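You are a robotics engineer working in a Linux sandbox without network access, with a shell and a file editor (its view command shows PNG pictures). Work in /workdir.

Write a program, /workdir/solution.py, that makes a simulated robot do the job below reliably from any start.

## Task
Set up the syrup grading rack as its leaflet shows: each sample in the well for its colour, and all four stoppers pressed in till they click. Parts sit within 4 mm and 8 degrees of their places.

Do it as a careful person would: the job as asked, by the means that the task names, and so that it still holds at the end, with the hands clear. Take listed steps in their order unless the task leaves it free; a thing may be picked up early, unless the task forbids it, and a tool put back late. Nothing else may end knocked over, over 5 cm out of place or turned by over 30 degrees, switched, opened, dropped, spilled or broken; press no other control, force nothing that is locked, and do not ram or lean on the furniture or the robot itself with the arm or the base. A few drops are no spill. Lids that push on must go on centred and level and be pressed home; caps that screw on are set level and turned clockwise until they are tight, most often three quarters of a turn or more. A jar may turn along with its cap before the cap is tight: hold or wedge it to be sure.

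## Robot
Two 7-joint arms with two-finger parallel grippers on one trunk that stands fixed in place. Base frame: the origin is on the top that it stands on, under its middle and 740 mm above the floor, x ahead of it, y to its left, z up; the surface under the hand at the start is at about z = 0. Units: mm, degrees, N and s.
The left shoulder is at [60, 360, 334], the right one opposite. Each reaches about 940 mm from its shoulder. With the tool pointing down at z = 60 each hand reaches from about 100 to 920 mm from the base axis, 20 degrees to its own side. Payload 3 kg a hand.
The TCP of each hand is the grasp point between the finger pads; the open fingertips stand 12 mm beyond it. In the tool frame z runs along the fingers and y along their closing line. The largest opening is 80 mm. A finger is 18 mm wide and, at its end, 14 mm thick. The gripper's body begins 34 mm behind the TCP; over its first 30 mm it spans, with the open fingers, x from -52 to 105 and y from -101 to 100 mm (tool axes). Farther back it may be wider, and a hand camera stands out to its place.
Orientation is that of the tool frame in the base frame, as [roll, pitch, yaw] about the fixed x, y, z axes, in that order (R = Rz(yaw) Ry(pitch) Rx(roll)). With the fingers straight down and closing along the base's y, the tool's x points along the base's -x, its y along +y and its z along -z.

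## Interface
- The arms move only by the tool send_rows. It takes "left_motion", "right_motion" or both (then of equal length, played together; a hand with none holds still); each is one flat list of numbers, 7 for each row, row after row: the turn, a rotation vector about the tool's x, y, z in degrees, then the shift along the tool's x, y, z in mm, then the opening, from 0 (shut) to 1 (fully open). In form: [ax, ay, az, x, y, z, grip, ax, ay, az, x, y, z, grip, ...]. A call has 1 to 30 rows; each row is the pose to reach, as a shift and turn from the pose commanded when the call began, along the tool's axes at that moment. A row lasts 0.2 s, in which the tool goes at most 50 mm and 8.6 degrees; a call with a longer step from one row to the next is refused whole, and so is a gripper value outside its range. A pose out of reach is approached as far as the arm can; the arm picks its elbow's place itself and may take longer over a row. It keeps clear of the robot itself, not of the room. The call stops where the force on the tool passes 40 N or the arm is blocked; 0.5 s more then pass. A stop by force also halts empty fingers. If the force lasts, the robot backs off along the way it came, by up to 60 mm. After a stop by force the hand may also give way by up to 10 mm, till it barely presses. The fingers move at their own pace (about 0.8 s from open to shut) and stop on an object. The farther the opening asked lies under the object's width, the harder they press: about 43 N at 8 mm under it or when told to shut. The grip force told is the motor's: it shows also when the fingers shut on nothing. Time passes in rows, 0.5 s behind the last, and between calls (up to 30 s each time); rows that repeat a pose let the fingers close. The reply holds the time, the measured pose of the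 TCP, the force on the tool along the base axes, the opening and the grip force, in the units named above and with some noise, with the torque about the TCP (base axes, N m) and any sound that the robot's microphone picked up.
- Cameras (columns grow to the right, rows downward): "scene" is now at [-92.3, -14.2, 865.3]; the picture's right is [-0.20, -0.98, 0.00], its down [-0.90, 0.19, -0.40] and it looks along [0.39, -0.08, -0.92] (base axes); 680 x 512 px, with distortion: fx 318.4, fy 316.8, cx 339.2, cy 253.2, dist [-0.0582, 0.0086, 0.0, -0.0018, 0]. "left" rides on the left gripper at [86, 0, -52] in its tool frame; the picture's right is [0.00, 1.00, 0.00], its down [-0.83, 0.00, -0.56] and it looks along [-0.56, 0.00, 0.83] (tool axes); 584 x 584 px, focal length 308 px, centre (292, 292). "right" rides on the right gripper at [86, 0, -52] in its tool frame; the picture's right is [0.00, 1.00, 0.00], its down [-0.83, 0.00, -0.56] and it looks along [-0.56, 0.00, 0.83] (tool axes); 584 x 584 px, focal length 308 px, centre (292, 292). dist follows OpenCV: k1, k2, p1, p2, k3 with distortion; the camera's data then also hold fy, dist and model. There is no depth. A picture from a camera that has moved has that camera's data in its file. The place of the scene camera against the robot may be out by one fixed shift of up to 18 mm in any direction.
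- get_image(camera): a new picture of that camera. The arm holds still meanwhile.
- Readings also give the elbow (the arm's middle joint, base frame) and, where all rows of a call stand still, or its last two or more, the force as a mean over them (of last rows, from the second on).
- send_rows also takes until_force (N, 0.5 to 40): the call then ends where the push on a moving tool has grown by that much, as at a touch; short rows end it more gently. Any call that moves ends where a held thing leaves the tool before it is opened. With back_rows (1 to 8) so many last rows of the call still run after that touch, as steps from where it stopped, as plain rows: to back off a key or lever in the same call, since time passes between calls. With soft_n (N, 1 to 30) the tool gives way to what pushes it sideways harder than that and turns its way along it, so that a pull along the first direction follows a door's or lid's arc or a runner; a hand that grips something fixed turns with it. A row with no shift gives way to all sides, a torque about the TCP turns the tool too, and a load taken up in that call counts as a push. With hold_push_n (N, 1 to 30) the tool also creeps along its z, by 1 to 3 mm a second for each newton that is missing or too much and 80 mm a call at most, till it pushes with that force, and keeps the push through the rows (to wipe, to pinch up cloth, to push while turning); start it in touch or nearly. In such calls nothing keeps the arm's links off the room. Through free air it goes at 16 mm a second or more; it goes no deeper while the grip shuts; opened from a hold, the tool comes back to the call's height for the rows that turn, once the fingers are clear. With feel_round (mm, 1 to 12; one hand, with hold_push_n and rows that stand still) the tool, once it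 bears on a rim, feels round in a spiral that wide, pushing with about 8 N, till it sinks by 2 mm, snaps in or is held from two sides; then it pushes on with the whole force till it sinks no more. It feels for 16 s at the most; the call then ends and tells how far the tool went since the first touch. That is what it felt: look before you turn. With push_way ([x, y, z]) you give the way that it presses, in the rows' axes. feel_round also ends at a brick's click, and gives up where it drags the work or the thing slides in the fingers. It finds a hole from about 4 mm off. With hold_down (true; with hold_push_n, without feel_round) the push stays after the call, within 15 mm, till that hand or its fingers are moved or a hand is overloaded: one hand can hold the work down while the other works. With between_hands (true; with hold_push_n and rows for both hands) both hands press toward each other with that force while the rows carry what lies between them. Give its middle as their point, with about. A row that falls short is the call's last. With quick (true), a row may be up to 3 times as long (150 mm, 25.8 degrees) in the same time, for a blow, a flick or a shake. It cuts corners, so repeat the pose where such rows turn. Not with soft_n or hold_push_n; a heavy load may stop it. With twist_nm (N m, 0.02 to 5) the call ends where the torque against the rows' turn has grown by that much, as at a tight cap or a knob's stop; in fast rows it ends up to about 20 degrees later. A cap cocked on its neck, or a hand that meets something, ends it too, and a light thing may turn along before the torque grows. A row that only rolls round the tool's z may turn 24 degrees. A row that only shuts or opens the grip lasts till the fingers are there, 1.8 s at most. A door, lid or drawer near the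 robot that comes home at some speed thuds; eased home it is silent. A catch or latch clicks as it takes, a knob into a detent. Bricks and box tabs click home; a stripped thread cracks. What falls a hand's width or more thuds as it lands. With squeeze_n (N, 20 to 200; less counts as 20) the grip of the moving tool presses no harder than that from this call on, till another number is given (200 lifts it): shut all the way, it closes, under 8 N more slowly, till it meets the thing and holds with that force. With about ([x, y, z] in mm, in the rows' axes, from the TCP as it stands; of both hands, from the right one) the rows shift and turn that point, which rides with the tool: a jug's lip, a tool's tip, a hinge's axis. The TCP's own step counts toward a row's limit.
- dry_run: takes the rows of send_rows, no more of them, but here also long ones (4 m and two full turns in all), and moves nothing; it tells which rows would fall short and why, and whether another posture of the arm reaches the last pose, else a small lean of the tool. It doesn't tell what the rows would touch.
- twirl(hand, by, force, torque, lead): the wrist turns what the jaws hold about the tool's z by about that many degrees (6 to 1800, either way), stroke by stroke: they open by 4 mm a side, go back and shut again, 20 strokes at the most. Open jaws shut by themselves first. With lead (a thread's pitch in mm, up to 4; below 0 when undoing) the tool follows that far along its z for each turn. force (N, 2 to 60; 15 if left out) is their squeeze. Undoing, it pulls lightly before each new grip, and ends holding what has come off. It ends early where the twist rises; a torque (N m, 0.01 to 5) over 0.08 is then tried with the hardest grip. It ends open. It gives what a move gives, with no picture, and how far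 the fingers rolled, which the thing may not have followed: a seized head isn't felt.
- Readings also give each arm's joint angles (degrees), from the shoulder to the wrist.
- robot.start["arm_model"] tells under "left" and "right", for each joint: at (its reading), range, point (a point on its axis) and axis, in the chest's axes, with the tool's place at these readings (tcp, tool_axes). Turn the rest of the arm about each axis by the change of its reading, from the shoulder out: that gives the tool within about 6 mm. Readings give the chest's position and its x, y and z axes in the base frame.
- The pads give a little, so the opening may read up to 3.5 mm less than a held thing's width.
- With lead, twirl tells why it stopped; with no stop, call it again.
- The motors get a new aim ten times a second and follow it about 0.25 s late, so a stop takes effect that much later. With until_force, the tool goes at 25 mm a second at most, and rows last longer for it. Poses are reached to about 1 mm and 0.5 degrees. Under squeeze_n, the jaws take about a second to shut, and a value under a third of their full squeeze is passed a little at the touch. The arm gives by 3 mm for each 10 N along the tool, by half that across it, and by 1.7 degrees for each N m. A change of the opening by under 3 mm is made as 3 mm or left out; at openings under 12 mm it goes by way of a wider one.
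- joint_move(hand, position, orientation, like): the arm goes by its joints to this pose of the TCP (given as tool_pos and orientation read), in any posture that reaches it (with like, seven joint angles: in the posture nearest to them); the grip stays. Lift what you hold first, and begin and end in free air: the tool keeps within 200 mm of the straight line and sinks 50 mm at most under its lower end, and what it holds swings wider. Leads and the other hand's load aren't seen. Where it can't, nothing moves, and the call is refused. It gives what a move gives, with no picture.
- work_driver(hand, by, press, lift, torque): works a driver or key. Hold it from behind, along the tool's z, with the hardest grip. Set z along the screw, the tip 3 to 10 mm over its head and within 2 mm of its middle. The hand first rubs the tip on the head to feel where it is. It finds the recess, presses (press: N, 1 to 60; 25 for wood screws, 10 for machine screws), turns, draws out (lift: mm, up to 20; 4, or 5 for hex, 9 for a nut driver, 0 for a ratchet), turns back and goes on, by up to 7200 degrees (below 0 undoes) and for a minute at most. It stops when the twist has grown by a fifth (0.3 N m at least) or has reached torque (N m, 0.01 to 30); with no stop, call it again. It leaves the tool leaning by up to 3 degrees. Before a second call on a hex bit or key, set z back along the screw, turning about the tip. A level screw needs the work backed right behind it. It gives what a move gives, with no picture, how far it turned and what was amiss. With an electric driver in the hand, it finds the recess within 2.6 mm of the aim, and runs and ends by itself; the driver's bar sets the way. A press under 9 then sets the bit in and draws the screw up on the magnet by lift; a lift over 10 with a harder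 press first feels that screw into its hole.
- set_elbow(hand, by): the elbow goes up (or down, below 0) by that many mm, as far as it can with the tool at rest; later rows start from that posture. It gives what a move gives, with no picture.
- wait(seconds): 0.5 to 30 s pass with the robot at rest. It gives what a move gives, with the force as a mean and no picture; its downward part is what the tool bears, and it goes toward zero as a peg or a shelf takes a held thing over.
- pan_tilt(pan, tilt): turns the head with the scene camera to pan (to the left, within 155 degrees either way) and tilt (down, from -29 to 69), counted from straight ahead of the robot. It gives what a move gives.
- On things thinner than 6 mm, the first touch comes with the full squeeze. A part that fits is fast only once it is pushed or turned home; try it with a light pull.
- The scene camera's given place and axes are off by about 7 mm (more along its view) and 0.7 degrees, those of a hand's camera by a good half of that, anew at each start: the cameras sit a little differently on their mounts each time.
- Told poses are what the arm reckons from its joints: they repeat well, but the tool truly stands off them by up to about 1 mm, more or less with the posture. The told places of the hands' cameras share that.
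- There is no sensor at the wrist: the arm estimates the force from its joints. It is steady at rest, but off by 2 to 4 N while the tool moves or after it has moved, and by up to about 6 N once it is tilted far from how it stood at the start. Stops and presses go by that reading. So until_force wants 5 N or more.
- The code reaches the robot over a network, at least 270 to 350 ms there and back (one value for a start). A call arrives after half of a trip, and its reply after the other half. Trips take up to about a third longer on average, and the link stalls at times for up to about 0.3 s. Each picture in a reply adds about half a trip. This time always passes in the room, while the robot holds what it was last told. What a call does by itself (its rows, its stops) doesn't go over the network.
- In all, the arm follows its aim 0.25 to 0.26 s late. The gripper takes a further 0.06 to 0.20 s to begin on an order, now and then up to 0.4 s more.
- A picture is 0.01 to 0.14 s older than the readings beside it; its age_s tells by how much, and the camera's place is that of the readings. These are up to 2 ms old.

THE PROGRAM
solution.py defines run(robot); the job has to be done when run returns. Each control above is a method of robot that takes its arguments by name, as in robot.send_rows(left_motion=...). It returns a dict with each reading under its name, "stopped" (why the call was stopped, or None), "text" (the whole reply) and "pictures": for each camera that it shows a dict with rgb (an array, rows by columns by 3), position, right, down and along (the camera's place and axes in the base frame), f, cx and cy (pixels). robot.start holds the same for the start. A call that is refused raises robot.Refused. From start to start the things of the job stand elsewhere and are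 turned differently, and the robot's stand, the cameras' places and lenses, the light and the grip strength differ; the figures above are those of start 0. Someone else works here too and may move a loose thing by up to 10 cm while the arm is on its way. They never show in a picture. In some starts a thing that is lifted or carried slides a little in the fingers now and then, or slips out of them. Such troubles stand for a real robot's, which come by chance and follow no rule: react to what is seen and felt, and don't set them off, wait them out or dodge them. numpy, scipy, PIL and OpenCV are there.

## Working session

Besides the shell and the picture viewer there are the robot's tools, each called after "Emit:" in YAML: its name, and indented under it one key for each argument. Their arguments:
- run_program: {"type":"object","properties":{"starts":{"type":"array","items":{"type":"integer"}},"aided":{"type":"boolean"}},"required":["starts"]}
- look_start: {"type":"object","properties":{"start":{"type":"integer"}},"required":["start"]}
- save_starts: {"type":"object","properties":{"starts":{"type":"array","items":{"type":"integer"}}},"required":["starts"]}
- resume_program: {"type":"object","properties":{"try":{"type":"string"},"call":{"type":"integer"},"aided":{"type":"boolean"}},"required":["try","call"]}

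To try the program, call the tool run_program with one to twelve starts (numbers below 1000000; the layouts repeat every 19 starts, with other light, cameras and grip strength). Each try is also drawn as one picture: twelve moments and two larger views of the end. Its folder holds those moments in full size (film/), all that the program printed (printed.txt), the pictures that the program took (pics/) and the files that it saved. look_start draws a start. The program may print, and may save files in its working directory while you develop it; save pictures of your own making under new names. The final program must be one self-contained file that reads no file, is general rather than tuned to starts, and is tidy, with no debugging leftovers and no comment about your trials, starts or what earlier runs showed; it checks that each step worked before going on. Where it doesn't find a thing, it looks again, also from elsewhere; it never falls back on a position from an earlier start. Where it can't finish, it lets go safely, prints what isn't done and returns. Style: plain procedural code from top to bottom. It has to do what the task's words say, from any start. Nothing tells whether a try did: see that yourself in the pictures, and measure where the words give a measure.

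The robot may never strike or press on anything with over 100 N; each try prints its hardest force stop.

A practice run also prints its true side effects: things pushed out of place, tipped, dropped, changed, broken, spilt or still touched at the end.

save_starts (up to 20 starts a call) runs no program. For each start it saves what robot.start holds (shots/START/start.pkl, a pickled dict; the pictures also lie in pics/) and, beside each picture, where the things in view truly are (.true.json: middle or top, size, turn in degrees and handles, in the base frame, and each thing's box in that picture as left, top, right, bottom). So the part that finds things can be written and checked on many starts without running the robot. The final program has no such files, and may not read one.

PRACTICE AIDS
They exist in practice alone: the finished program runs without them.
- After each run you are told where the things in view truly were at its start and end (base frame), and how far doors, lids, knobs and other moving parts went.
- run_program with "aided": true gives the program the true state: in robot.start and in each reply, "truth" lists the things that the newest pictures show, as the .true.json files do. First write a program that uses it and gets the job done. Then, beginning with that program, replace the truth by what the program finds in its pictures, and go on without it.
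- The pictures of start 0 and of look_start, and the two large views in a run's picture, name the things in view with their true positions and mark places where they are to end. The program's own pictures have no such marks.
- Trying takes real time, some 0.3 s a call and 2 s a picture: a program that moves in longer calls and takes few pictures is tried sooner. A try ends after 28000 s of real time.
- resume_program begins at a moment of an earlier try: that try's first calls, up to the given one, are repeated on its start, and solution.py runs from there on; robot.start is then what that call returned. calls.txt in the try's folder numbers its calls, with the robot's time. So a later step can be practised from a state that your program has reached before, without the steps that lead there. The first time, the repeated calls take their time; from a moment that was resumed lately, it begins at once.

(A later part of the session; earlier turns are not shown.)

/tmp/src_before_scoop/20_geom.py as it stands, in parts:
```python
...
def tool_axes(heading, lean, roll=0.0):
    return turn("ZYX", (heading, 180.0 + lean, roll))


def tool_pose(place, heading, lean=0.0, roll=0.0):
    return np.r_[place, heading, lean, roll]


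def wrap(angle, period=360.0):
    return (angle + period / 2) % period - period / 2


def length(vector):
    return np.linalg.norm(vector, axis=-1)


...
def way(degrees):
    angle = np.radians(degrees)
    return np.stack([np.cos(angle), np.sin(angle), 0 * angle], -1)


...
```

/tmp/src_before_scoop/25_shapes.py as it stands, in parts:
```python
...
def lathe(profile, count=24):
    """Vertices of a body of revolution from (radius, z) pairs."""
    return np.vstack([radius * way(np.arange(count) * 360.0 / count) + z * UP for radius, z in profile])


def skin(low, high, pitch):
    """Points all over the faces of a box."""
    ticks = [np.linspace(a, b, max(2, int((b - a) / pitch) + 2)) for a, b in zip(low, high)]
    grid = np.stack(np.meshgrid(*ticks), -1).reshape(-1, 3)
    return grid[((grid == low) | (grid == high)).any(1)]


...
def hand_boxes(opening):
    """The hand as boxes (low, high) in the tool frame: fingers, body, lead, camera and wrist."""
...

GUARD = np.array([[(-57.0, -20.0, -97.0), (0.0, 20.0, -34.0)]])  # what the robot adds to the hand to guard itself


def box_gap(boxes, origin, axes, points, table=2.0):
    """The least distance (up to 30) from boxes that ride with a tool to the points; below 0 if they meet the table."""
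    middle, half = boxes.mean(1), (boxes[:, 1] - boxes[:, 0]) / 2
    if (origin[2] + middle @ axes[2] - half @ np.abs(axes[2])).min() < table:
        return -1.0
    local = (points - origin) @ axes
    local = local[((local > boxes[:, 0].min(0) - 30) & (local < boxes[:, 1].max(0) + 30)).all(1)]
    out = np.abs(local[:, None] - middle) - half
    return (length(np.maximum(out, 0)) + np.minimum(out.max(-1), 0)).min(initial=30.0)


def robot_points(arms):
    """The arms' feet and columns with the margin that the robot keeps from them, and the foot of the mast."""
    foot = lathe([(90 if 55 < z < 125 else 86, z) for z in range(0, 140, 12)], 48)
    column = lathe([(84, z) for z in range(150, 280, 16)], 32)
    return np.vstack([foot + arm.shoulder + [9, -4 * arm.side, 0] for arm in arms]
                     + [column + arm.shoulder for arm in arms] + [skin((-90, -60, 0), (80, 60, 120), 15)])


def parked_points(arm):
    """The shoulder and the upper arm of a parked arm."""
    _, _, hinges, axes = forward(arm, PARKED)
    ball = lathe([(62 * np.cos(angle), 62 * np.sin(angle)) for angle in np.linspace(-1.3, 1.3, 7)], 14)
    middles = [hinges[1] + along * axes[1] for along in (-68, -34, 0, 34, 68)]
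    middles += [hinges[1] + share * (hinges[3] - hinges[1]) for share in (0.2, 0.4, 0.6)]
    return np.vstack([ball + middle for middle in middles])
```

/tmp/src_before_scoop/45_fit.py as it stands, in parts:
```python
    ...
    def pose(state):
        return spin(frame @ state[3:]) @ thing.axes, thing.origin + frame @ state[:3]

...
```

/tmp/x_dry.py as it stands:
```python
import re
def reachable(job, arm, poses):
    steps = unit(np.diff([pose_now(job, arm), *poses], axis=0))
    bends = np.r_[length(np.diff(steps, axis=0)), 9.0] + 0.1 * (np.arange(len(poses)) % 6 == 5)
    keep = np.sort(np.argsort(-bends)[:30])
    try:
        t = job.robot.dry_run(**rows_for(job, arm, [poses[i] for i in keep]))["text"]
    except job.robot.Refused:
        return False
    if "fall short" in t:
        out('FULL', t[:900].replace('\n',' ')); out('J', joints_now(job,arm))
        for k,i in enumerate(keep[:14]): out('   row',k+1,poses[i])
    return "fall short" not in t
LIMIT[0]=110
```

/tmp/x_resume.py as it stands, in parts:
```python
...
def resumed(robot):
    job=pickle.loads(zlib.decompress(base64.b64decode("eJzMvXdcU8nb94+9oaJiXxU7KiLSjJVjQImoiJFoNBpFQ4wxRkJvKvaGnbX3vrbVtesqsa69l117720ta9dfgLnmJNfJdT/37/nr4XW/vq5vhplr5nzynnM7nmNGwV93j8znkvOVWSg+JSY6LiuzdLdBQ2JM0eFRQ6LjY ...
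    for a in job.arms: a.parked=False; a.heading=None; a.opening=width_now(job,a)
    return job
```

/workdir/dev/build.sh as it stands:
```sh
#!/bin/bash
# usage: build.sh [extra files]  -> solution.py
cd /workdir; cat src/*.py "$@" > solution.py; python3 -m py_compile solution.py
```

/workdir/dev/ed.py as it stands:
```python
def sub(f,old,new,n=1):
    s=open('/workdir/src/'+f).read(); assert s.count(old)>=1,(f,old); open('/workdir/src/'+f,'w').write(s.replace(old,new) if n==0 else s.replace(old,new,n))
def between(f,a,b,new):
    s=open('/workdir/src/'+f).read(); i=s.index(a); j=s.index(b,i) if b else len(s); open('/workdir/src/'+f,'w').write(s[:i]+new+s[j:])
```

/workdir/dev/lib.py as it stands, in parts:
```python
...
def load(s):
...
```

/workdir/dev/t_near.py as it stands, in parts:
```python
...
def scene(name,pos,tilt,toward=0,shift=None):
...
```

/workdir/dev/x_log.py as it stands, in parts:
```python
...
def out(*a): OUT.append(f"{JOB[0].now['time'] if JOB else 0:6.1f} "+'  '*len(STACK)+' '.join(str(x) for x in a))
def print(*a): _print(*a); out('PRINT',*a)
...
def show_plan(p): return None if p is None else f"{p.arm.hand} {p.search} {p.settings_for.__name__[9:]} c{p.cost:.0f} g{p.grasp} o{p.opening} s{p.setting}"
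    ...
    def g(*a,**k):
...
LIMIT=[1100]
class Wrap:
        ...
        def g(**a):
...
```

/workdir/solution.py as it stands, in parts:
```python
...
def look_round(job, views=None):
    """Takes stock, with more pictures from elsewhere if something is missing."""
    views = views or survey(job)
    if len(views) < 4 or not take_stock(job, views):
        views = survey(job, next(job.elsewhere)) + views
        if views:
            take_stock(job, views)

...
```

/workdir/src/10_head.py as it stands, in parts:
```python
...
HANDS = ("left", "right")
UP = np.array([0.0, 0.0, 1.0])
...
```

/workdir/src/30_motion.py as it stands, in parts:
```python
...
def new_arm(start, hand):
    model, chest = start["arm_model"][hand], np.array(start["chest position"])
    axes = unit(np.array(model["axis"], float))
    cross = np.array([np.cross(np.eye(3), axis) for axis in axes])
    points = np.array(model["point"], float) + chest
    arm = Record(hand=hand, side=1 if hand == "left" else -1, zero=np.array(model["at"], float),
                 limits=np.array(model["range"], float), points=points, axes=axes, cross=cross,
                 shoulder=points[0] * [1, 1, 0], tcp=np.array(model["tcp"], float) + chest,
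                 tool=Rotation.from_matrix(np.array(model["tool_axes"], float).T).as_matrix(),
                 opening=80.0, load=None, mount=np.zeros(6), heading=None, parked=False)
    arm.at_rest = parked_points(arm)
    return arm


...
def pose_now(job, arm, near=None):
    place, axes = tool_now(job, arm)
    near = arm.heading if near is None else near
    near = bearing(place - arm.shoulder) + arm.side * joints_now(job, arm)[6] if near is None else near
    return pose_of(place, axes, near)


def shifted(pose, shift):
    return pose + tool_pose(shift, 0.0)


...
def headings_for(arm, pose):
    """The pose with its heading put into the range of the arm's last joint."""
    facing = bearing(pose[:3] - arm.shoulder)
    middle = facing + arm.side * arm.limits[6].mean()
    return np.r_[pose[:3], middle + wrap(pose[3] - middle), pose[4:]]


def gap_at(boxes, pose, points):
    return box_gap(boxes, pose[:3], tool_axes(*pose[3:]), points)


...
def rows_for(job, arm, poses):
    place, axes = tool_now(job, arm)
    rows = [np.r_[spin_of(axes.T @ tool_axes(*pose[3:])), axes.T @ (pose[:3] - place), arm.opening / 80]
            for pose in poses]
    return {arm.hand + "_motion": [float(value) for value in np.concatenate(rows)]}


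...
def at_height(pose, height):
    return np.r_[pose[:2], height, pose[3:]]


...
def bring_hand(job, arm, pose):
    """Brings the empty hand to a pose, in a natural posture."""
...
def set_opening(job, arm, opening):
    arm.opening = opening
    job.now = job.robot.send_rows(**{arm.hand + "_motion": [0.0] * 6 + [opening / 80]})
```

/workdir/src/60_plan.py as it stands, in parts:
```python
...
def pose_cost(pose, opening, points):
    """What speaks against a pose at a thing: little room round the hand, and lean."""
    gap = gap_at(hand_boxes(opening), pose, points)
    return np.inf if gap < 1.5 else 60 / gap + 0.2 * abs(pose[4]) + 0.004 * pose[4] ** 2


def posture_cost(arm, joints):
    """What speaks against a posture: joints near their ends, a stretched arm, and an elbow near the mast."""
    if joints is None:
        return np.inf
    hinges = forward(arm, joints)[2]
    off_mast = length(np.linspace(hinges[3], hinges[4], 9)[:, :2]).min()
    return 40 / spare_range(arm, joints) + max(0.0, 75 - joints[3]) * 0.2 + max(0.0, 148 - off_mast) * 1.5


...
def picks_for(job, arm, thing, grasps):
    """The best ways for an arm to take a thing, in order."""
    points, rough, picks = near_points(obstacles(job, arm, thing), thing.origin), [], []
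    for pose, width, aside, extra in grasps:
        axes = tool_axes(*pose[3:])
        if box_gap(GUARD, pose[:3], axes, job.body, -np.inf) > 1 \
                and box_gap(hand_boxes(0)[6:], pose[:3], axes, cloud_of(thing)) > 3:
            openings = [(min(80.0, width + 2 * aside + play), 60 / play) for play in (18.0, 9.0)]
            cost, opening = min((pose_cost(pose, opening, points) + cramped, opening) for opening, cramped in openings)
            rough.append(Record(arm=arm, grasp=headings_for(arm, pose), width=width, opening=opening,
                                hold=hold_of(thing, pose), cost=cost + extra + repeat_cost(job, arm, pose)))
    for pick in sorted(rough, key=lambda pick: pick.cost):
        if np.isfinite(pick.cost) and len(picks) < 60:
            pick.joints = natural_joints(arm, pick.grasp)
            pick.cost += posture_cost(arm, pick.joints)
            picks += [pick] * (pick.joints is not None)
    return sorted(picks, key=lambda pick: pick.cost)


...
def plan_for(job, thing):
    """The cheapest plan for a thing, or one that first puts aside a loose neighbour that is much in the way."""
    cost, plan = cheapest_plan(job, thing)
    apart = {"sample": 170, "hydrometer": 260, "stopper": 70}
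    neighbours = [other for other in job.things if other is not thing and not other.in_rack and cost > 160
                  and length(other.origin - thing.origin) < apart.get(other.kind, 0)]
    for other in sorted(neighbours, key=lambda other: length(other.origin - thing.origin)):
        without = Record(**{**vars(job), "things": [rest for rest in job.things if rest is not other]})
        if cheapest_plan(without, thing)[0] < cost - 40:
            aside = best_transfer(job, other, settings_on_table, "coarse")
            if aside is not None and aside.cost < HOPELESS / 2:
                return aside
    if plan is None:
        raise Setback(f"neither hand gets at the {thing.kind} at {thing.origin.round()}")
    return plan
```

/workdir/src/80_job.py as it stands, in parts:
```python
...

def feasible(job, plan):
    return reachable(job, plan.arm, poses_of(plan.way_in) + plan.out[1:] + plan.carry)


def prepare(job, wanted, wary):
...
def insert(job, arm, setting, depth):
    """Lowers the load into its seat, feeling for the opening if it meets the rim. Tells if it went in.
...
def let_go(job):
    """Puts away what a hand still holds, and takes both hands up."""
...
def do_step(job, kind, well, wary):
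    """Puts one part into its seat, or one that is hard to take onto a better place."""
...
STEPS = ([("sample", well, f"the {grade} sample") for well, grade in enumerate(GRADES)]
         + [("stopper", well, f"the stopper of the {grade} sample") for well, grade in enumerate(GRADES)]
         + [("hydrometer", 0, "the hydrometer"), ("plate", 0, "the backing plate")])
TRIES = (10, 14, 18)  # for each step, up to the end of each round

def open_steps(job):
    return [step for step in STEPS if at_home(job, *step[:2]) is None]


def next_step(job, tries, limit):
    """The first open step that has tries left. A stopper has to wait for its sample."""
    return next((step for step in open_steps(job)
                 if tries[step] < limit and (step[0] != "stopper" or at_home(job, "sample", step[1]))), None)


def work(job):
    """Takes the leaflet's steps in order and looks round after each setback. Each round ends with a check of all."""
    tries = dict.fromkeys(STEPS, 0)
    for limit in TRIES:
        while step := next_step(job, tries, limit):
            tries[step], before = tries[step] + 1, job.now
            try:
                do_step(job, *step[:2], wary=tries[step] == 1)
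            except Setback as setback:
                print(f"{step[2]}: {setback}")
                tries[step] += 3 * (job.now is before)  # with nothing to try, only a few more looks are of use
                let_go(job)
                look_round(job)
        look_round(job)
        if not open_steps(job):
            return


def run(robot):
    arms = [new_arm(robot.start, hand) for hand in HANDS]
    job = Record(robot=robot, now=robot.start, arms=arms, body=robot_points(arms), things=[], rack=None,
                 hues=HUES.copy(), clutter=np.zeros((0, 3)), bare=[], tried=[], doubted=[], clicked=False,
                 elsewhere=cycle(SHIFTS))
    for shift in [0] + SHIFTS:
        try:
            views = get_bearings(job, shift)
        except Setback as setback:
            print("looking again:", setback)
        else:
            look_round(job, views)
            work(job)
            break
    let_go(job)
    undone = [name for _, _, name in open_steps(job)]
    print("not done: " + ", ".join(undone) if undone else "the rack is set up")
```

```bash
cd /workdir; grep -n "STEP\|plan_for\|SETBACK\|DRY" runs/030_start133/out.txt | tail -14 | cut -c1-220; echo; awk '$1>=455 && $1<=603' runs/028_start114/out.txt | grep -v "look " | cut -c1-260 | head -30
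```

```text
144: 417.1 STEP ('stopper', 1) call 209
145: 417.1   plan_for stop1 [ 199.5 -292.6   16.4] t0 s0.82 left coarse in_rack c26 g[ 200.8 -291.8   24.6 -150.   -12. ] o41.0 s[ 339.5  -24.1  103.7 -144.4  -12. ]
160: 465.2 STEP ('stopper', 2) call 236
161: 465.2   plan_for stop2 [ 383.6 -426.4   12. ] t180 s0.71 left coarse on_table c39 g[ 349.4 -365.2  115.3    0.     0. ] o25.4 s[198.  -30.  117.   -0.    0.2]
194: 569.2 STEP ('stopper', 2) call 279
195: 569.2   plan_for stop2 [ 383.6 -426.1   12.4] t180 s0.72 left sweep on_table c140 g[ 381.8 -413.2   22.2 -195.    35. ] o65.0 s[ 373.4  228.5   29.3 -240.   -24. ]
226: 672.5 STEP ('stopper', 2) call 316
227: 672.5   plan_for stop2 [398.3 227.8  19. ] t56 s0.80 right coarse in_rack c40 g[398.6 229.2  25.2  76.3  12. ] o41.0 s[344.2 -85.6 100.2  65.5 -44. ]
242: 725.2 STEP ('stopper', 3) call 342
243: 725.2   plan_for stop3 [ 174.  -360.7   15.7] t0 s0.80 right fine in_rack c93 g[ 181.3 -361.3   27.9   -5.    54. ] o41.0 s[ 357.5 -139.6  107.7  -24.4   54. ]
258: 783.9 STEP ('hydrometer', 0) call 369
259: 783.9   plan_for hydr0 [197.5 -30.4   1.9] t1 s0.69 left coarse in_rack c10 g[197.  -29.5 111.9 -90.    0. ] o25.4 s[ 354.4 -188.4  126.   -84.6    0.4]
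273: 834.2 STEP ('plate', 0) call 397
274: 834.2   plan_for plat0 [ 414.9 -368.8    5.4] t0 s0.87 right coarse in_rack c18 g[ 414.3 -368.8   81.4   86.8    0. ] o22.0 s[379.3 -51.1  92.   95.5   0. ]

 455.5   lower [ 346.9  -82.4  103.4 -144.8   -8.8] F[0.6, -0.3, 2.7] M[-0.14, 0.1, 0.04] w21.8 heard: snap stopped in row 11 (left hand): F
 458.3   check_seat True stop2 [344.7 -81.7  95.5] t1 s0.79 H err[-0.4  0.4 -0.5] t0 stoppe
 458.3 STEP ('stopper', 3) call 227
 458.3   plan_for stop3 [ 174.  -361.2   16.6] t0 s0.76 err[ 1.  -1.2 -0.4] t0 stoppe right fine in_rack c130 g[ 180.8 -363.7   28.8  -20.    54. ] o41.0 s[ 356.4 -139.5  107.7  -24.7   54. ]
 505.2   relocate stop3 [ 174.  -360.9   17.5] t0 s0.76 err[ 1.  -0.9  0.5] t0 stoppe
 505.2 prepare right fine in_rack c122 g[ 180.8 -363.4   29.7  -20.    54. ] o41.0 s[ 356.4 -139.5  107.7  -24.7   54. ]
 513.3   SEND right hand out of reach, approached as far as the arm can: row 2 (row 2: the arm would meet the robot's body; short by 6.0 mm and 0.0 degrees)
 514.6   SETBACK in take the right arm didn't get to [ 181. -363.   85.  -20.   54.] (None)
 514.6 PRINT the stopper of the very dark sample: the right arm didn't get to [ 181. -363.   85.  -20.   54.] (None)
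 514.6   SEND right hand out of reach, approached as far as the arm can: row 1 (row 1: the arm would meet the robot's body; short by 18.0 mm and 0.0 degrees)
 515.8     SETBACK in put_down the right arm has no way to [ 231. -117.   67.  180.   50.]
 515.8   PRINT looking for another place: the right arm has no way to [ 231. -117.   67.  180.   50.]
 515.8     SETBACK in put_down the right arm has no way to [189. -86.  67. -60.  50.]
 515.8   PRINT looking for another place: the right arm has no way to [189. -86.  67. -60.  50.]
 515.8     SEND right hand out of reach, approached as far as the arm can: row 1 (row 1: the arm would meet the robot's body; short by 10.0 mm and 0.0 degrees)
 521.8     lower [ 180.7 -363.4   45.2  -20.    53.8] F[-0.4, -0.4, -0.6] M[-0.07, -0.23, -0.09] w21.1 right hand out of reach, approached as far as the arm can: row 7 (row 7: the arm would meet the robot's body; short by 4.0 mm and 0.0 degrees)
 521.8     SETBACK in put_down the stopper doesn't get down at [ 181. -363.]
 521.8   PRINT looking for another place: the stopper doesn't get down at [ 181. -363.]
 523.2   lower [ 180.7 -363.4   43.6  -20.    53.8] F[-1.3, -0.4, -0.5] M[0.1, -0.22, -0.17] w21.1 right hand out of reach, approached as far as the arm can: row 3 (row 3: the arm would meet the robot's body; short by 4.0 mm and 0.0 degrees)
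 564.9   fit_rack rack0 [356.2 -75.5  -0. ] t0 s0.60 err[0.2 0.5 0. ] t0 gradin
 564.9   fit_rack rack0 [356.  -76.8   0. ] t0 s0.66 err[ 0.  -0.8  0. ] t0 gradin
 564.9   check_seat True samp0 [334.9  27.7  16. ] t0 s0.66 H err[-0.1 -0.3 -0.5] t0 golden
 564.9   check_seat True samp1 [339.9 -27.   16. ] t0 s0.64 H err[-0.1 -1.  -0.5] t0 amber 
 564.9   check_seat True samp2 [344.6 -82.5  16. ] t0 s0.62 H err[-0.4 -0.5 -0.5] t0 dark s
 564.9   check_seat True samp3 [ 349.5 -136.8   16. ] t0 s0.61 H err[ 0.5 -0.8 -0.5] t0 very d
 564.9   check_seat True stop2 [344.7 -81.8  95.5] t2 s0.79 H err[-0.3  0.4 -0.5] t0 stoppe
 564.9   check_seat True stop1 [339.8 -26.7  95.5] t1 s0.77 H err[-0.2 -0.6 -0.5] t0 stoppe
 564.9   check_seat True stop0 [335.1  27.9  95.5] t2 s0.70 H err[-0.   0.1 -0.5] t0 stoppe
 564.9 take_stock True
 564.9 STEP ('stopper', 3) call 274
```

```bash
cd /workdir; grep -H " plan_for " runs/0{28,29,30,31,32,33}_start*/out.txt 2>/dev/null | grep -v SETBACK | python3 -c "
import sys,re
n=0
for l in sys.stdin:
    m=re.search(r'runs/(\S+)/out.txt:\s*(\S+)\s+plan_for (\w+) (\[.*?\]) t(\d+).* (left|right) (\w+) (\w+) c(\d+) g(\[.*?\])',l); n+=1
    if not m: continue
    c=int(m[9])+(45 if m[8]=='on_table' else 0)
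    if c>100: print(m[1],m[2],m[3],re.sub(r'\s+',' ',m[4]),'t'+m[5],m[6],m[7],m[8],c,re.sub(r'\s+',' ',m[10]))
print(n)
"
```

```text
028_start114 458.3 stop3 [ 174. -361.2 16.6] t0 right fine in_rack 130 [ 180.8 -363.7 28.8 -20. 54. ]
028_start114 564.9 stop3 [ 173.2 -361.4 16.3] t0 right fine in_rack 234 [ 180. -363.9 28.5 -20. 54. ]
028_start114 602.0 stop3 [ 173.2 -361.4 16.3] t0 right fine in_rack 340 [ 180. -363.9 28.5 -20. 54. ]
028_start114 937.7 stop3 [ 173.1 -361.6 15.5] t0 left fine in_rack 177 [ 180.1 -360.9 27.9 5. 51. ]
028_start114 959.4 stop3 [ 173.1 -361.6 15.5] t0 right fine in_rack 189 [ 180.1 -360.9 27.9 5. 51. ]
028_start114 986.1 stop3 [ 173.1 -361.6 15.5] t0 right sweep on_table 224 [ 185.7 -382. 25. 15. 50. ]
028_start114 1005.2 stop3 [ 173.1 -361.6 15.5] t0 left fine in_rack 229 [ 180.4 -361.6 27.8 0. 54. ]
028_start114 1041.2 stop3 [ 172.5 -360.9 17.8] t0 right fine in_rack 178 [ 179.5 -359.1 30.1 15. 54. ]
028_start114 1072.9 stop3 [ 172.5 -360.9 17.8] t0 left fine in_rack 225 [ 179.3 -359.1 30.3 15. 51. ]
028_start114 1101.0 stop3 [ 172.5 -360.9 17.8] t0 right sweep on_table 246 [ 185.1 -340.5 27.3 -15. 50. ]
028_start114 1128.5 stop3 [ 172.5 -360.9 17.8] t0 left fine in_rack 254 [ 179.8 -360.9 30.1 -0. 54. ]
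028_start117 831.5 hydr0 [ 333.5 -193.4 13.9] t89 right fine on_table 224 [ 300.8 -119.6 23. -66.1 21. ]
028_start117 924.7 hydr0 [ 333.7 -193.6 13.7] t89 right fine on_table 215 [ 301. -119.7 23.4 -66.1 21. ]
028_start117 980.2 hydr0 [ 333.7 -193.4 14. ] t89 right fine on_table 220 [ 301. -119.5 23. -66.2 21. ]
028_start128 458.8 stop3 [ 188.1 -189.6 12.8] t138 left coarse on_table 146 [ 188.1 -189.6 18. 12.4 0. ]
028_start128 565.7 stop3 [268.1 115.5 7.7] t180 right coarse on_table 155 [268.7 117.8 17.5 255. -20. ]
028_start128 602.3 stop3 [268.1 115.5 7.7] t180 right coarse on_table 163 [266.7 115.5 16.7 0. -12. ]
028_start130 411.0 stop2 [ 474.4 -340.3 11.6] t139 right sweep on_table 203 [ 472.1 -317.3 18.9 0. -15. ]
028_start130 517.8 stop2 [ 472.6 -318.1 12.2] t148 left sweep on_table 174 [ 471.1 -318.1 19.3 -0. -10. ]
028_start130 629.0 stop2 [384.6 89. 13. ] t180 right coarse on_table 153 [383.8 87.8 21.2 60. -12. ]
028_start130 976.9 stop2 [ 415.7 -333.9 17.3] t90 right sweep on_table 122 [ 403.2 -331. 24. 97.5 30. ]
028_start130 1339.4 stop3 [ 154.9 -410.7 16.5] t0 right fine in_rack 114 [ 161.8 -413.2 28.7 -20. 54. ]
028_start130 1349.2 stop3 [ 154.9 -410.7 16.5] t0 right fine in_rack 167 [ 160.7 -415.6 28.5 -40. 57. ]
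028_start130 1422.5 stop3 [ 154.9 -410.8 16.7] t0 right fine in_rack 199 [ 159.5 -416.4 25.9 -50. 54. ]
028_start130 1454.9 stop3 [ 154.9 -410.8 16.7] t0 right fine in_rack 245 [ 161.4 -414.6 28.7 -30. 57. ]
028_start130 1487.0 stop3 [ 154.9 -410.5 16.9] t0 right sweep on_table 251 [ 155.6 -434.5 26.4 -15. 50. ]
028_start130 1511.8 stop3 [ 154.9 -410.5 16.9] t0 right fine in_rack 270 [ 160.7 -415.3 28.9 -40. 57. ]
029_start117 562.9 hydr0 [ 335.6 -193.6 13.6] t89 right fine on_table 191 [284.8 -80.9 23.8 114.2 24. ]
030_start133 569.2 stop2 [ 383.6 -426.1 12.4] t180 left sweep on_table 185 [ 381.8 -413.2 22.2 -195. 35. ]
030_start134 497.5 stop3 [ 105.8 -126.3 6.6] t180 right coarse on_table 154 [ 111.1 -124.9 17.9 15. 51. ]
030_start138 426.5 stop3 [ 198.9 -238.6 13.7] t60 left coarse on_table 102 [ 200.1 -237.9 19.6 -150.5 -12. ]
030_start141 517.8 stop3 [ 192.7 -189.1 12.5] t121 left coarse on_table 116 [ 193.3 -187.8 18.6 -114.1 -12. ]
030_start149 397.7 stop2 [ 474.2 -340.1 12.1] t141 right sweep on_table 198 [ 471.9 -317.1 19.4 -0. -15. ]
030_start149 607.6 stop3 [ 154.8 -410.1 15.9] t0 right fine in_rack 134 [ 161.1 -413.7 28.2 -30. 54. ]
033_start165 265.1 samp0 [364.2 354.3 22.4] t91 left fine on_table 184 [ 340.8 338.3 26.5 -145.6 -24. 0. ]
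033_start165 384.0 samp0 [ 294.2 -348.2 15.9] t91 right fine in_rack 139 [ 301.9 -392.2 25.5 -80.1 48. 0. ]
033_start165 390.1 samp0 [ 294.2 -348.2 15.9] t91 left fine on_table 179 [ 300.7 -385.6 17.4 -80.1 0. 0. ]
033_start165 963.2 stop3 [ 203.1 -187.7 13.8] t76 left fine in_rack 108 [ 200.8 -188. 19.6 8.4 -15. 0. ]
033_start166 414.7 stop3 [ 187.6 -189.9 11.9] t136 left coarse on_table 143 [ 187.6 -189.9 16.9 12.6 0. 0. ]
033_start166 524.9 stop3 [257.1 116.2 7.3] t180 left coarse on_table 150 [ 257.9 119.4 18.1 -105. -28. 0. ]
033_start167 503.9 stop3 [ 122.8 -479.2 11.3] t60 right sweep on_table 119 [ 128.3 -483.4 18.6 -37.5 50. 0. ]
393
```

```bash
cd /workdir; cat > /tmp/x_t.py <<'EOF'
LIMIT[0]=900
def _run(robot):
    job=resumed(robot); rng=np.random.default_rng(1); R=[]
    for hand,foot,n in (('right','right',230),('left','right',90),('left','left',170),('right','left',60)):
        arm=job.arms[HANDS.index(hand)]; f=job.arms[HANDS.index(foot)]
        bring_hand(job,arm,tool_pose(f.shoulder+[230,-f.side*60,200],0,35)); set_opening(job,arm,41.)
        for i in range(n):
            az=-f.side*rng.uniform(-55,100) if hand==foot else -f.side*rng.uniform(-15,100)
            if i%4: heading,lean=az+rng.uniform(-45,45),rng.uniform(40,60)
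            else: heading,lean=az+180+rng.uniform(-45,45),rng.uniform(-32,10)
            z=rng.choice([22.,30.,48.,62.,80.])
            a=tool_pose(f.shoulder+215*way(az)+z*UP,heading,lean); b=tool_pose(f.shoulder+90*way(az)+z*UP,heading,lean)
            a,b=headings_for(arm,a),headings_for(arm,b); top=at_height(a,200.); here=pose_now(job,arm)
            poses=[here+(top-here)/2,top,a,b]
            try: t=job.robot.r.dry_run(**rows_for(job,arm,poses))['text']
            except Exception as e: t='REFUSED'
            R.append((hand,foot,az,a,b,t[:300]))
    pickle.dump(R,open('guard.pkl','wb'))
EOF
dev/build.sh dev/x_log.py /tmp/x_dry.py /tmp/x_resume.py /tmp/x_t.py
```

```text
(no output)
```

Emit:
resume_program:
  try: "036_start171"
  call: 227

```text
start 171: the program ran to its end; ended at 713 s after 567 calls; force stops 0; side effects: none; picture: runs/040_start171/film.png
truly, at the start (base frame, mm): grading rack middle [356.0, -76.0, 20.0], turned -85.0 degrees; golden syrup sample middle [389.0, 161.0, 43.0], turned -129.0 degrees; amber syrup sample middle [117.0, 190.0, 37.0], turned -129.0 degrees; dark syrup sample middle [342.0, 262.0, 43.0], turned -13.0 degrees; very dark syrup sample middle [283.0, 163.0, 43.0], turned -95.0 degrees; hydrometer middle [349.0, -365.0, 72.0], turned -93.0 degrees; backing plate middle [414.0, -369.0, 51.0], turned -93.0 degrees; stopper middle [231.0, -210.0, 12.0], turned -139.0 degrees; stopper middle [199.0, -292.0, 12.0], turned 153.0 degrees; stopper middle [174.0, -360.0, 12.0], turned 87.0 degrees; stopper middle [296.0, -416.0, 18.0], turned 41.0 degrees; syrup grading leaflet middle [590.0, -174.0, 133.0], turned -89.0 degrees; stopper tray middle [346.0, -365.0, 15.0], turned -93.0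 degrees; sample tray middle [331.0, 187.0, 6.0], turned -86.0 degrees
truly, at the end (base frame, mm): grading rack middle [356.0, -76.0, 20.0], turned -85.0 degrees; golden syrup sample middle [333.0, 28.0, 53.0], turned -85.0 degrees; amber syrup sample middle [339.0, -27.0, 53.0], turned -175.0 degrees; dark syrup sample middle [345.0, -82.0, 53.0], turned 5.0 degrees; very dark syrup sample middle [349.0, -136.0, 53.0], turned -85.0 degrees; hydrometer middle [349.0, -365.0, 72.0], turned -93.0 degrees; backing plate middle [414.0, -369.0, 51.0], turned -93.0 degrees; stopper middle [339.0, -27.0, 91.0], turned -146.0 degrees; stopper middle [345.0, -82.0, 91.0], turned 161.0 degrees; stopper middle [174.0, -360.0, 12.0], turned 87.0 degrees; stopper middle [333.0, 28.0, 91.0], turned 35.0 degrees; sample tray middle [331.0, 187.0, 6.0], turned -86.0 degrees; green t-shirt middle [409.0, 412.0, 32.0], its own corners (two of the hem, then the upper outer ends) [[405.0, 491.0, 1.0], [413.0, 419.0, 1.0], [311.0, 363.0, 1.0], [486.0, 467.0, 1.0]], the middle of its top edge [387.0, 328.0, 5.0], 21% lying open
```

```bash
cd /workdir; cat > dev/t_guard.py <<'EOF'
from t_near import *
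import re,collections
j,st=scene('030_start133',(174,-360),0,0,(349,-365))
R=pickle.load(open('/workdir/runs/040_start171/guard.pkl','rb'))
D=[]; C=collections.Counter()
for hand,foot,az,a,b,t in R:
    m=re.search(r'\(row (\d+): ([^;]*); short by ([\d.]+) mm and ([\d.]+)',t)
    C[(hand,foot,m and m[1],m and m[2][:34])]+=1
    if m and m[1]=='4' and 'body' in m[2]: D.append((hand,foot,az,a,b,90+float(m[3]),float(m[4])))
def model_r(az,a,b,body,guard=GUARD):
    for r in np.arange(215,89,-1.):
        p=b+(a-b)*(r-90)/125; ax=tool_axes(*p[3:])
        if box_gap(hand_boxes(41.),p[:3],ax,body,-np.inf)<1.5 or box_gap(guard,p[:3],ax,body,-np.inf)<=1: return r+1
    return 90
if __name__=='__main__':
    for k in sorted(C,key=str): print(k,C[k])
    E=np.array([(hand==foot,foot=='left',az,wrap(a[3]-az),a[4],a[2],r,r-model_r(az,a,b,j.body)) for hand,foot,az,a,b,r,d in D]); np.save('/tmp/E.npy',E)
    for own in (1,0):
      for left in (0,1):
        for fam in (1,0):
            e=E[(E[:,0]==own)&(E[:,1]==left)&((E[:,4]>20)==fam)]
            if len(e): print('own',own,'left',left,'leanfam',fam,len(e),np.percentile(e[:,7],[0,10,50,90,100]).round(1))
    e=E[(E[:,0]==1)&(E[:,1]==0)&(E[:,4]>20)]; e=e[np.argsort(e[:,2])]
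    for row in e[::2]: print(row[2:].round().astype(int),end=' ')
EOF
cd dev; OMP_NUM_THREADS=1 python3 t_guard.py
```

```text
('left', 'left', '1', "the arm would meet the robot's bod") 30
('left', 'left', '1', 'joint 2, 4 at its end (1 is at the') 10
('left', 'left', '2', "the arm would meet the robot's bod") 14
('left', 'left', '3', "the arm would meet the robot's bod") 5
('left', 'left', '4', "the arm would meet the robot's bod") 98
('left', 'left', '4', 'joint 4 at its end (1 is at the sh') 13
('left', 'right', '1', 'the arm is stretched') 22
('left', 'right', '1', 'the arm would meet the other arm') 16
('left', 'right', '2', 'joint 7 at its end (1 is at the sh') 2
('left', 'right', '2', 'the arm is stretched') 2
('left', 'right', '2', 'the arm would meet the other arm') 5
('left', 'right', '3', 'the arm is stretched') 1
('left', 'right', '4', "the arm would meet the robot's bod") 41
('left', 'right', '4', 'the arm would meet the other arm') 1
('right', 'left', '1', 'the arm is stretched') 12
('right', 'left', '1', 'the arm would meet the other arm') 11
('right', 'left', '2', 'the arm is stretched') 4
('right', 'left', '4', "the arm would meet the robot's bod") 33
('right', 'right', '1', "the arm would meet the robot's bod") 46
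('right', 'right', '1', 'joint 2, 4 at its end (1 is at the') 9
('right', 'right', '2', "the arm would meet the robot's bod") 12
('right', 'right', '2', 'joint 2, 4 at its end (1 is at the') 1
('right', 'right', '3', "the arm would meet the robot's bod") 8
('right', 'right', '4', "the arm would meet the robot's bod") 137
('right', 'right', '4', 'joint 4 at its end (1 is at the sh') 17
own 1 left 0 leanfam 1 137 [-96.  -80.8   4.   10.   15. ]
own 1 left 1 leanfam 1 98 [-99.  -72.2   2.    9.   19. ]
own 0 left 0 leanfam 1 31 [-83. -45.   2.   9.  15.]
own 0 left 0 leanfam 0 10 [-77.  -14.   -3.    0.3   3. ]
own 0 left 1 leanfam 1 21 [-80.  -5.   4.   7.   9.]
own 0 left 1 leanfam 0 12 [-73.   -6.7  -0.5   2.    3. ]
[-53 -16  59  22 104  -2] [-52 -19  56  30 112   2] [-51 -30  55  48 121   8] [-50 -42  41  62 128   1] [-47  29  56  80 126   4] [-45  13  57  48 117   7] [-40   9  45  30 132   5] [-39 -10  43  22 136  -5] [-35 -10  47  30 129   5] [-34  -7  51  80 112  -5] [-29 -17  51  22 124   0] [-27  -9  40  62 113 -24] [-23 -21  55  48 120   6] [-22 -29  41  30 139  -2] [-19  31  48  30 130   3] [-17  -1  50  30 124   6] [-14 -20  56  80 121   5] [-13 -44  53  48 134   9] [-11  22  49  80 126   5] [-11  40  59  80 136   8] [ -7  -7  57  80 116   4] [ -6  21  47  62 126   2] [ -3  17  44  22 138  -4] [ -1 -38  53  22 124  -1] [  1   5  59  62 119   5] [  2  -5  47  62 116  -3] [  2  33  58  22 120  -6] [  3 -16  54  22 121   1] [  5 -24  41  30 145   1] [  7 -26  48  80 128   8] [  8   4  41  80 119 -14] [ 10  -2  56  30 116   7] [ 11 -34  59  48 133  10] [ 13  12  48  48 130   9] [ 19 -10  52  80 121   5] [ 22 -36  50  22 130   1] [ 23  26  46  22 138  -3] [ 25 -33  50  80 134   9] [ 28  -4  59  30 119  11] [ 28  35  55  62 136   9] [ 29   0  44  22 139  -4] [ 31   7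  43  30 143   4] [ 32 -10  56  30 119   9] [ 35  28  44  48 139  12] [ 36 -43  53  48 139  10] [ 39  33  55  22 125   1] [ 41 -22  48  48 132  11] [ 42  25  52  22 128   2] [ 44  27  59  30 130  13] [ 44 -11  48  30 136   9] [ 48  38  41  30 143   5] [ 50  20  51  62 128   8] [ 51 -15  52  48 125   8] [ 57  30  46  48 137 -75] [ 58  -6  46  48 137  13] [ 64   2  43  22 142  -1] [ 65 -23  46  22 138   3] [ 67 -13  51  48 124   7] [ 68  15  57  80 124 -92] [ 69 -15  47  80 125   1] [ 69 -28  42  22 145   2] [ 70 -24  57  48 130  11] [ 72 -28  58  48 133 -83] [ 72 -18  53  48 126 -90] [ 79 -32  57  48 134 -82] [ 80 -15  46  80 125 -91] [ 81  -7  42  80 120 -96] [ 87 -32  59  80 134 -82] [ 90 -30  56  80 133 -83] 
```

```bash
cd /workdir; cat > dev/t_guard2.py <<'EOF'
from t_guard import *
from scipy.optimize import least_squares
Dd=[d for d in D]
side=np.array([1 if d[1]=='left' else -1 for d in Dd]); U=np.array([way(d[2])[:2] for d in Dd]); AX=np.array([tool_axes(*d[3][3:]) for d in Dd]); Z=np.array([d[3][2] for d in Dd]); RR=np.array([d[5] for d in Dd])
def edges(box,n=7):
    lo,hi=np.array(box,float); g=np.stack(np.meshgrid(*[np.linspace(0,1,n)]*3),-1).reshape(-1,3); g=g[((g==0)|(g==1)).sum(1)>=2]
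    return lo+g*(hi-lo)
K=np.array([0,30,55,80,105,130,145,160,180,210,260.])
def pred(x,who=False):
    rad=x[:11]; cf=x[11:13]; cc=x[13:15]; cam=x[15:18]; lead=x[18:21]; fg=x[21:24]
    B=list(hand_boxes(41.)[:9])+[[(70,-cam[1],-97),(cam[0],cam[1],cam[2])],[(-lead[0],-lead[1],-97),(0,lead[1],lead[2])],[(-fg[0],-fg[1],-18),(fg[0],fg[1],fg[2])]]
    P=np.vstack([edges(b) for b in B]); W=np.einsum('nij,pj->npi',AX,P); z=W[...,2]+Z[:,None]
    s=np.clip((z-130)/20,0,1)[...,None]; c=(1-s)*cf+s*cc; c=c*np.c_[np.ones(len(side)),side][:,None]
    d=W[...,:2]-c; al=(d*U[:,None]).sum(-1); cr=d[...,0]*U[:,None,1]-d[...,1]*U[:,None,0]
    q=np.interp(z,K,rad)**2-cr**2; r=np.where(q>0,-al+np.sqrt(np.maximum(q,0)),0)
    return (r.max(1),r.argmax(1)//(len(P)//len(B)),z[np.arange(len(z)),r.argmax(1)]) if who else r.max(1)
x0=np.r_[[87.5,87.5,91.5,91.5,91.5,87.5,86,85.5,85.5,85.5,85.5],9,-4,0,0,110,17,-48,57,20,-34,9.5,35.5,12]
print('start',np.percentile(RR-pred(x0),[0,5,25,50,75,95,100]).round(1))
for name,free in (('body',list(range(15))),('hand',list(range(15,24))),('all',list(range(24)))):
    def full(v): x=x0.copy(); x[free]=v; return x
    s=least_squares(lambda v:np.r_[RR-pred(full(v)),0.08*(v-x0[free])],x0[free],loss='soft_l1',diff_step=None,x_scale=3,max_nfev=25); x=full(s.x)
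    print(name,np.percentile(RR-pred(x),[0,5,25,50,75,95,100]).round(1)); print('  rad',x[:11].round(1),'foot',x[11:13].round(1),'col',x[13:15].round(1),'cam',x[15:18].round(1),'lead',x[18:21].round(1),'fing',x[21:].round(1))
r,w,z=pred(x,True); print(collections.Counter(w)); 
for k in set(w): print(k,np.percentile(z[w==k],[0,50,100]).round(),np.percentile((RR-r)[w==k],[0,10,50,90,100]).round(1))
EOF
cd dev; OMP_NUM_THREADS=1 timeout 200 python3 t_guard2.py
```

```text
start [-27.4  -9.2  -1.9   1.8   4.4   7.5   9.6]
body [-15.1  -3.3  -0.7   0.    0.7   1.9   5.6]
  rad [47.5 94.9 97.8 97.3 87.5 85.7 86.9 84.  52.4 77.8 85.5] foot [ 4.7 -6. ] col [ 6.1 -6.4] cam [110.  17. -48.] lead [ 57.  20. -34.] fing [ 9.5 35.5 12. ]
hand [-19.   -5.8  -1.8  -0.1   2.3   5.6  10.1]
  rad [87.5 87.5 91.5 91.5 91.5 87.5 86.  85.5 85.5 85.5 85.5] foot [ 9. -4.] col [0. 0.] cam [ 84.1  17.5 -34.4] lead [ 59.    8.6 -34.9] fing [15.4 34.5 11.5]
all [-15.8  -1.8  -0.7   0.    0.6   1.4   2.9]
  rad [41.5 87.9 90.2 89.8 88.9 87.3 88.7 86.1 49.2 82.2 85.4] foot [ 4.9 -6. ] col [ 5.2 -6. ] cam [108.6  15.7 -48.6] lead [ 60.   18.5 -42.5] fing [12.6 37.5 18.9]
Counter({np.int64(11): 156, np.int64(9): 131, np.int64(10): 20, np.int64(7): 2})
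9 [129. 140. 206.] [-15.8  -1.2   0.    1.3   2. ]
10 [ 64. 103. 150.] [-2.4 -0.9  0.   0.9  1.2]
11 [23. 60. 81.] [-2.4 -1.2  0.1  1.1  2.9]
7 [124. 124. 124.] [-5.9 -5.6 -4.6 -3.5 -3.3]
```

```bash
cd /workdir; cp -r src /tmp/src_036plus; grep -n "GUARD\|job.body\|robot_points" src/*.py | cut -c1-150; python3 - <<'EOF'
import sys; sys.path.insert(0,'dev')
from ed import *
between('25_shapes.py','GUARD = np.array','def box_gap','''# The robot guards itself by margins round the hand's lead, camera and fingers, the last in shares of their span.
GUARD = np.array([[(-57.0, -20.0, -97.0), (0.0, 20.0, -34.0)]])
GUARDED_BODY = np.vstack([skin((-60, -18.5, -97), (0, 18.5, -42.5), 16), skin((70, -16, -97), (109, 16, -48), 16)])
GUARDED_FINGERS = skin((-12.5, -36, -18), (12.5, 36, 19), 16) / [1, 36, 1]


def off_feet(arms, pose, opening):
    """How far the hand is from where the robot would stop it for the sake of an arm's foot."""
    points = np.vstack([GUARDED_BODY, GUARDED_FINGERS * [1, opening / 2 + 17, 1]]) @ tool_axes(*pose[3:]).T + pose[:3]
    radius = np.interp(points[:, 2], (0, 30, 55, 145, 160, 180), (60, 88, 90, 88.5, 86, 60))
    return min((length(points[:, :2] - arm.foot[:2]) - radius).min() for arm in arms)


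''')
between('25_shapes.py','    foot = lathe([(90 if','def parked_points','''    foot = lathe([(83, z) for z in range(0, 140, 12)], 48)
    column = lathe([(84, z) for z in range(150, 280, 16)], 32)
    return np.vstack([foot + arm.foot for arm in arms] + [column + arm.shoulder for arm in arms]
                     + [skin((-90, -60, 0), (80, 60, 120), 15)])


''')
sub('25_shapes.py',"The arms' feet and columns with the margin that the robot keeps from them, and the foot of the mast.","The arms' feet and columns, with a margin, and the foot of the mast.")
sub('30_motion.py',"    arm.at_rest = parked_points(arm)\n","    arm.foot, arm.at_rest = arm.shoulder + [5, -6 * arm.side, 0], parked_points(arm)\n")
sub('60_plan.py','''            openings = [(min(80.0, width + 2 * aside + play), 60 / play) for play in (18.0, 9.0)]
            cost, opening = min((pose_cost(pose, opening, points) + cramped, opening) for opening, cramped in openings)
''','''            openings = [(min(80.0, width + 2 * aside + play), 60 / play) for play in (18.0, 9.0)]
            cost, opening = min((grasp_cost(job, pose, opening, points) + cramped, opening)
                                for opening, cramped in openings)
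''')
sub('60_plan.py','''def posture_cost(arm, joints):''','''def grasp_cost(job, pose, opening, points):
    """What speaks against a grasp: its pose, and coming close to the robot's guard as the hand begins to lift."""
    gap = min(off_feet(job.arms, shifted(pose, lift * UP), opening) for lift in (0, 18))
    return np.inf if gap < 0.5 else pose_cost(pose, opening, points) + 12 * max(0.0, 3 - gap)


def posture_cost(arm, joints):''')
sub('60_plan.py','''                and all(gap_at(boxes[:-1], pose, points) > room for pose in poses + upward) \\
''','''                and all(gap_at(boxes[:-1], pose, points) > room for pose in poses + upward) \\
                and all(off_feet(job.arms, pose, plan.opening) > 0.5 for pose in poses + upward) \\
''')
sub('60_plan.py','and cost > 160\n','and cost > 110\n')
sub('60_plan.py','[0] < cost - 40:','[0] < cost - 30:')
sub('80_job.py','''def feasible(job, plan):
''','''def feasible(job, plan):
    """Asks the robot whether the arm can follow a plan, with the fingers as far open as it has them."""
    plan.arm.opening = plan.opening
''')
sub('80_job.py','''            if plan is None:
                continue
            arm.opening = plan.opening
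''','''            if plan is None:
                continue
''')
EOF
cat > dev/t_near2.py <<'EOF'
from t_near import *
CASES=[('030_start133',(174,-360),0,(349,-365)),('030_start133',(172.5,-360.9),0,(349,-365)),('030_start137',(172,-335),180,None),('030_start149',(154.8,-410.1),0,None),('030_start134',(105.8,-126.3),180,None),('030_start137',(165,-320),0,None)]
for name,pos,tilt,shift in CASES[int(sys.argv[1])::2]:
    j,st=scene(name,pos,tilt,0,shift)
    for a in j.arms: a.foot=a.shoulder+[5,-6*a.side,0]
    j.body=robot_points(j.arms); t0=time.time()
    try: p=plan_for(j,st); print(name,pos,tilt,p.hold.thing.kind,show_plan(p),f'{time.time()-t0:.0f}s',flush=True)
    except Setback as e: print(name,pos,tilt,e,f'{time.time()-t0:.0f}s',flush=True); continue
    if p.hold.thing is not st:
        j.things=[t for t in j.things if t is not p.hold.thing]; p=plan_for(j,st); print('    then',p.hold.thing.kind,show_plan(p),flush=True)
    print('    off',[round(off_feet(j.arms,q,p.opening),1) for q in p.out])
EOF
dev/build.sh; python3 dev/lint.py; cd dev; head -12 lib.py; (OMP_NUM_THREADS=1 timeout 280 python3 t_near2.py 0 & OMP_NUM_THREADS=1 timeout 280 python3 t_near2.py 1; wait)
```

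```text
src/25_shapes.py:56:    return np.vstack(clouds + [job.clutter, job.body] + [other.at_rest for other in job.arms if other is not arm])
src/25_shapes.py:71:GUARD = np.array([[(-57.0, -20.0, -97.0), (0.0, 20.0, -34.0)]])  # what the robot adds to the hand to guard itself
src/25_shapes.py:85:def robot_points(arms):
src/60_plan.py:169:        if box_gap(GUARD, pose[:3], axes, job.body, -np.inf) > 1 \
src/60_plan.py:217:                off_body = min(gap_at(boxes[:-1], pose, job.body) for pose in [hover] + upward[:4])
src/70_stock.py:156:    points = np.vstack([cloud_of(thing) for thing in job.things] + [job.body, job.clutter])
src/80_job.py:276:                + min(200.0, length(job.body[:, :2] - thing.origin[:2]).min()))
src/80_job.py:327:    job = Record(robot=robot, now=robot.start, arms=arms, body=robot_points(arms), things=[], rack=None,
unused top ['run']
attrs never read set()
2080 lines; long: []
import sys,glob,pickle,json,time,os
sys.path.insert(0,'/workdir/dev')
from sheet import *
for f in sorted(glob.glob('/workdir/src/*.py'))+['/workdir/dev/truthlib.py']: exec(compile(open(f).read(),f,'exec'))
np.set_printoptions(precision=1,suppress=True,linewidth=170)
def start_truth(s):
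    d={}
    for c in ['scene','left','right']:
        for t in json.load(open(f'/workdir/shots/{s}/pics/000_{c}.true.json'))['things']: d[(t['name'],tuple(t['centre']))]=t
    return list(d.values())
def offline_job(s):
    st=pickle.load(open(f'/workdir/shots/{s}/start.pkl','rb'))
030_start133 (174, -360) 0 hydrometer left coarse on_table c38 g[ 348.6 -364.8  113.5  -60.     0.     0. ] o25.4 s[186.1 -89.9 117.  -60.    0.2   0. ] j[68. 59. -0. 58.  0. 62.  8.] 28s
    then stopper right fine in_rack c94 g[ 181.3 -360.6   28.7   -5.    54.     0. ] o41.0 s[ 356.  -139.5  107.7  -24.5   54.     0. ] j[ -2.  18.  -0. 165.   3.  51.  -0.]
030_start133 (172.5, -360.9) 0 hydrometer left coarse on_table c38 g[ 348.6 -364.8  113.5  -60.     0.     0. ] o25.4 s[186.1 -89.9 117.  -60.    0.2   0. ] j[68. 59. -0. 58.  0. 62.  8.] 37s
    then stopper right fine in_rack c118 g[ 179.8 -361.5   28.7   -5.    54.     0. ] o41.0 s[ 356.  -139.5  107.7  -24.5   54.     0. ] j[ -3.  18.  -0. 166.   2.  51.  -0.]
    off [np.float64(2.6), np.float64(3.1), np.float64(4.1), np.float64(4.6), np.float64(4.4), np.float64(8.6), np.float64(17.1), np.float64(26.2), np.float64(35.3), np.float64(44.4), np.float64(49.0)]
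030_start137 (172, -335) 180 stopper right fine on_table c148 g[ 179.3 -335.    17.7    0.    54.     0. ] o41.0 s[ 392.9 -461.4   29.1   60.   -24.     0. ] j[  7.  21.  -0. 164.   7.  49.  -1.] 29s
    off [np.float64(1.2), np.float64(1.7), np.float64(2.7), np.float64(3.3), np.float64(3.0), np.float64(7.3), np.float64(15.8), np.float64(24.9), np.float64(34.0), np.float64(43.1), np.float64(47.6)]
030_start149 (154.8, -410.1) 0 stopper right fine in_rack c119 g[ 161.3 -413.9   28.5  -30.    57.     0. ] o41.0 s[ 271.3 -168.4  107.5  -22.8   57.     0. ] j[-29.  20.  -0. 164.   1.  53.  -0.] 18s
    off [np.float64(3.9), np.float64(2.5), np.float64(2.0), np.float64(1.5), np.float64(1.3), np.float64(1.1), np.float64(0.8), np.float64(0.8), np.float64(0.7), np.float64(1.7), np.float64(3.9), np.float64(7.3), np.float64(11.6), np.float64(16.8), np.float64(19.7)]
030_start137 (165, -320) 0 neither hand gets at the stopper at [ 165. -320.   16.] 39s
    off [np.float64(0.5), np.float64(0.6), np.float64(0.7), np.float64(1.4), np.float64(1.9), np.float64(6.9), np.float64(16.1), np.float64(24.6), np.float64(33.2), np.float64(42.4), np.float64(46.9)]
030_start134 (105.8, -126.3) 180 stopper right coarse on_table c108 g[ 111.1 -124.9   17.9   15.    51.     0. ] o41.0 s[ 422.8 -365.6   27.6   60.   -24.     0. ] j[ 53.  22.   5. 155.  40.  52.   4.] 93s
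    off [np.float64(110.9), np.float64(109.7), np.float64(106.2), np.float64(102.0), np.float64(101.8), np.float64(101.4), np.float64(100.7), np.float64(100.1), np.float64(100.3), np.float64(100.3)]
```

```bash
cd /workdir; python3 - <<'EOF'
import sys; sys.path.insert(0,'dev')
from ed import *
sub('60_plan.py','''                off_body = min(gap_at(boxes[:-1], pose, job.body) for pose in [hover] + upward[:4])
''','''                off_body = min(min(gap_at(boxes[:-1], pose, job.body), 3 * off_feet(job.arms, pose, plan.opening))
                               for pose in [hover] + upward[:4])
''')
sub('80_job.py','TRIES = (10, 14, 18)  # for each step, up to the end of each round','TRIES = 18  # for each step')
between('80_job.py','def next_step(','def run(robot)','''def work(job):
    """Takes the leaflet's steps in order, and looks round after each setback and after the last step."""
    tries = dict.fromkeys(STEPS, 0)
    while (steps := open_steps(job)) and tries[steps[0]] < TRIES:
        step, before = steps[0], job.now
        tries[step] += 1
        try:
            do_step(job, *step[:2], wary=tries[step] == 1)
        except Setback as setback:
            print(f"{step[2]}: {setback}")
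            tries[step] += 3 * (job.now is before)  # with nothing to try, only a few more looks are of use
            let_go(job)
            look_round(job)
        else:
            if not open_steps(job):
                look_round(job)


''')
sub('25_shapes.py','''# The robot guards itself by margins round the hand's lead, camera and fingers, the last in shares of their span.
GUARD = np.array([[(-57.0, -20.0, -97.0), (0.0, 20.0, -34.0)]])
GUARDED_BODY = np.vstack([skin((-60, -18.5, -97), (0, 18.5, -42.5), 16), skin((70, -16, -97), (109, 16, -48), 16)])
GUARDED_FINGERS = skin((-12.5, -36, -18), (12.5, 36, 19), 16) / [1, 36, 1]
''','''# What the robot keeps clear of itself: a box round the lead, and points on the lead, the camera and the fingers.
GUARD = np.array([[(-57.0, -20.0, -97.0), (0.0, 20.0, -34.0)]])
GUARDED_BODY = np.vstack([skin((-60, -18.5, -97), (0, 18.5, -42.5), 16), skin((70, -16, -97), (109, 16, -48), 16)])
GUARDED_FINGERS = skin((-12.5, -36, -18), (12.5, 36, 19), 16) / [1, 36, 1]  # y in shares of half their span
''')
EOF
dev/build.sh; python3 dev/lint.py; md5sum solution.py
```

```text
unused top ['run']
attrs never read set()
2075 lines; long: []
bb188809c64ab7f2766ec19b3c2e3435  solution.py
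```

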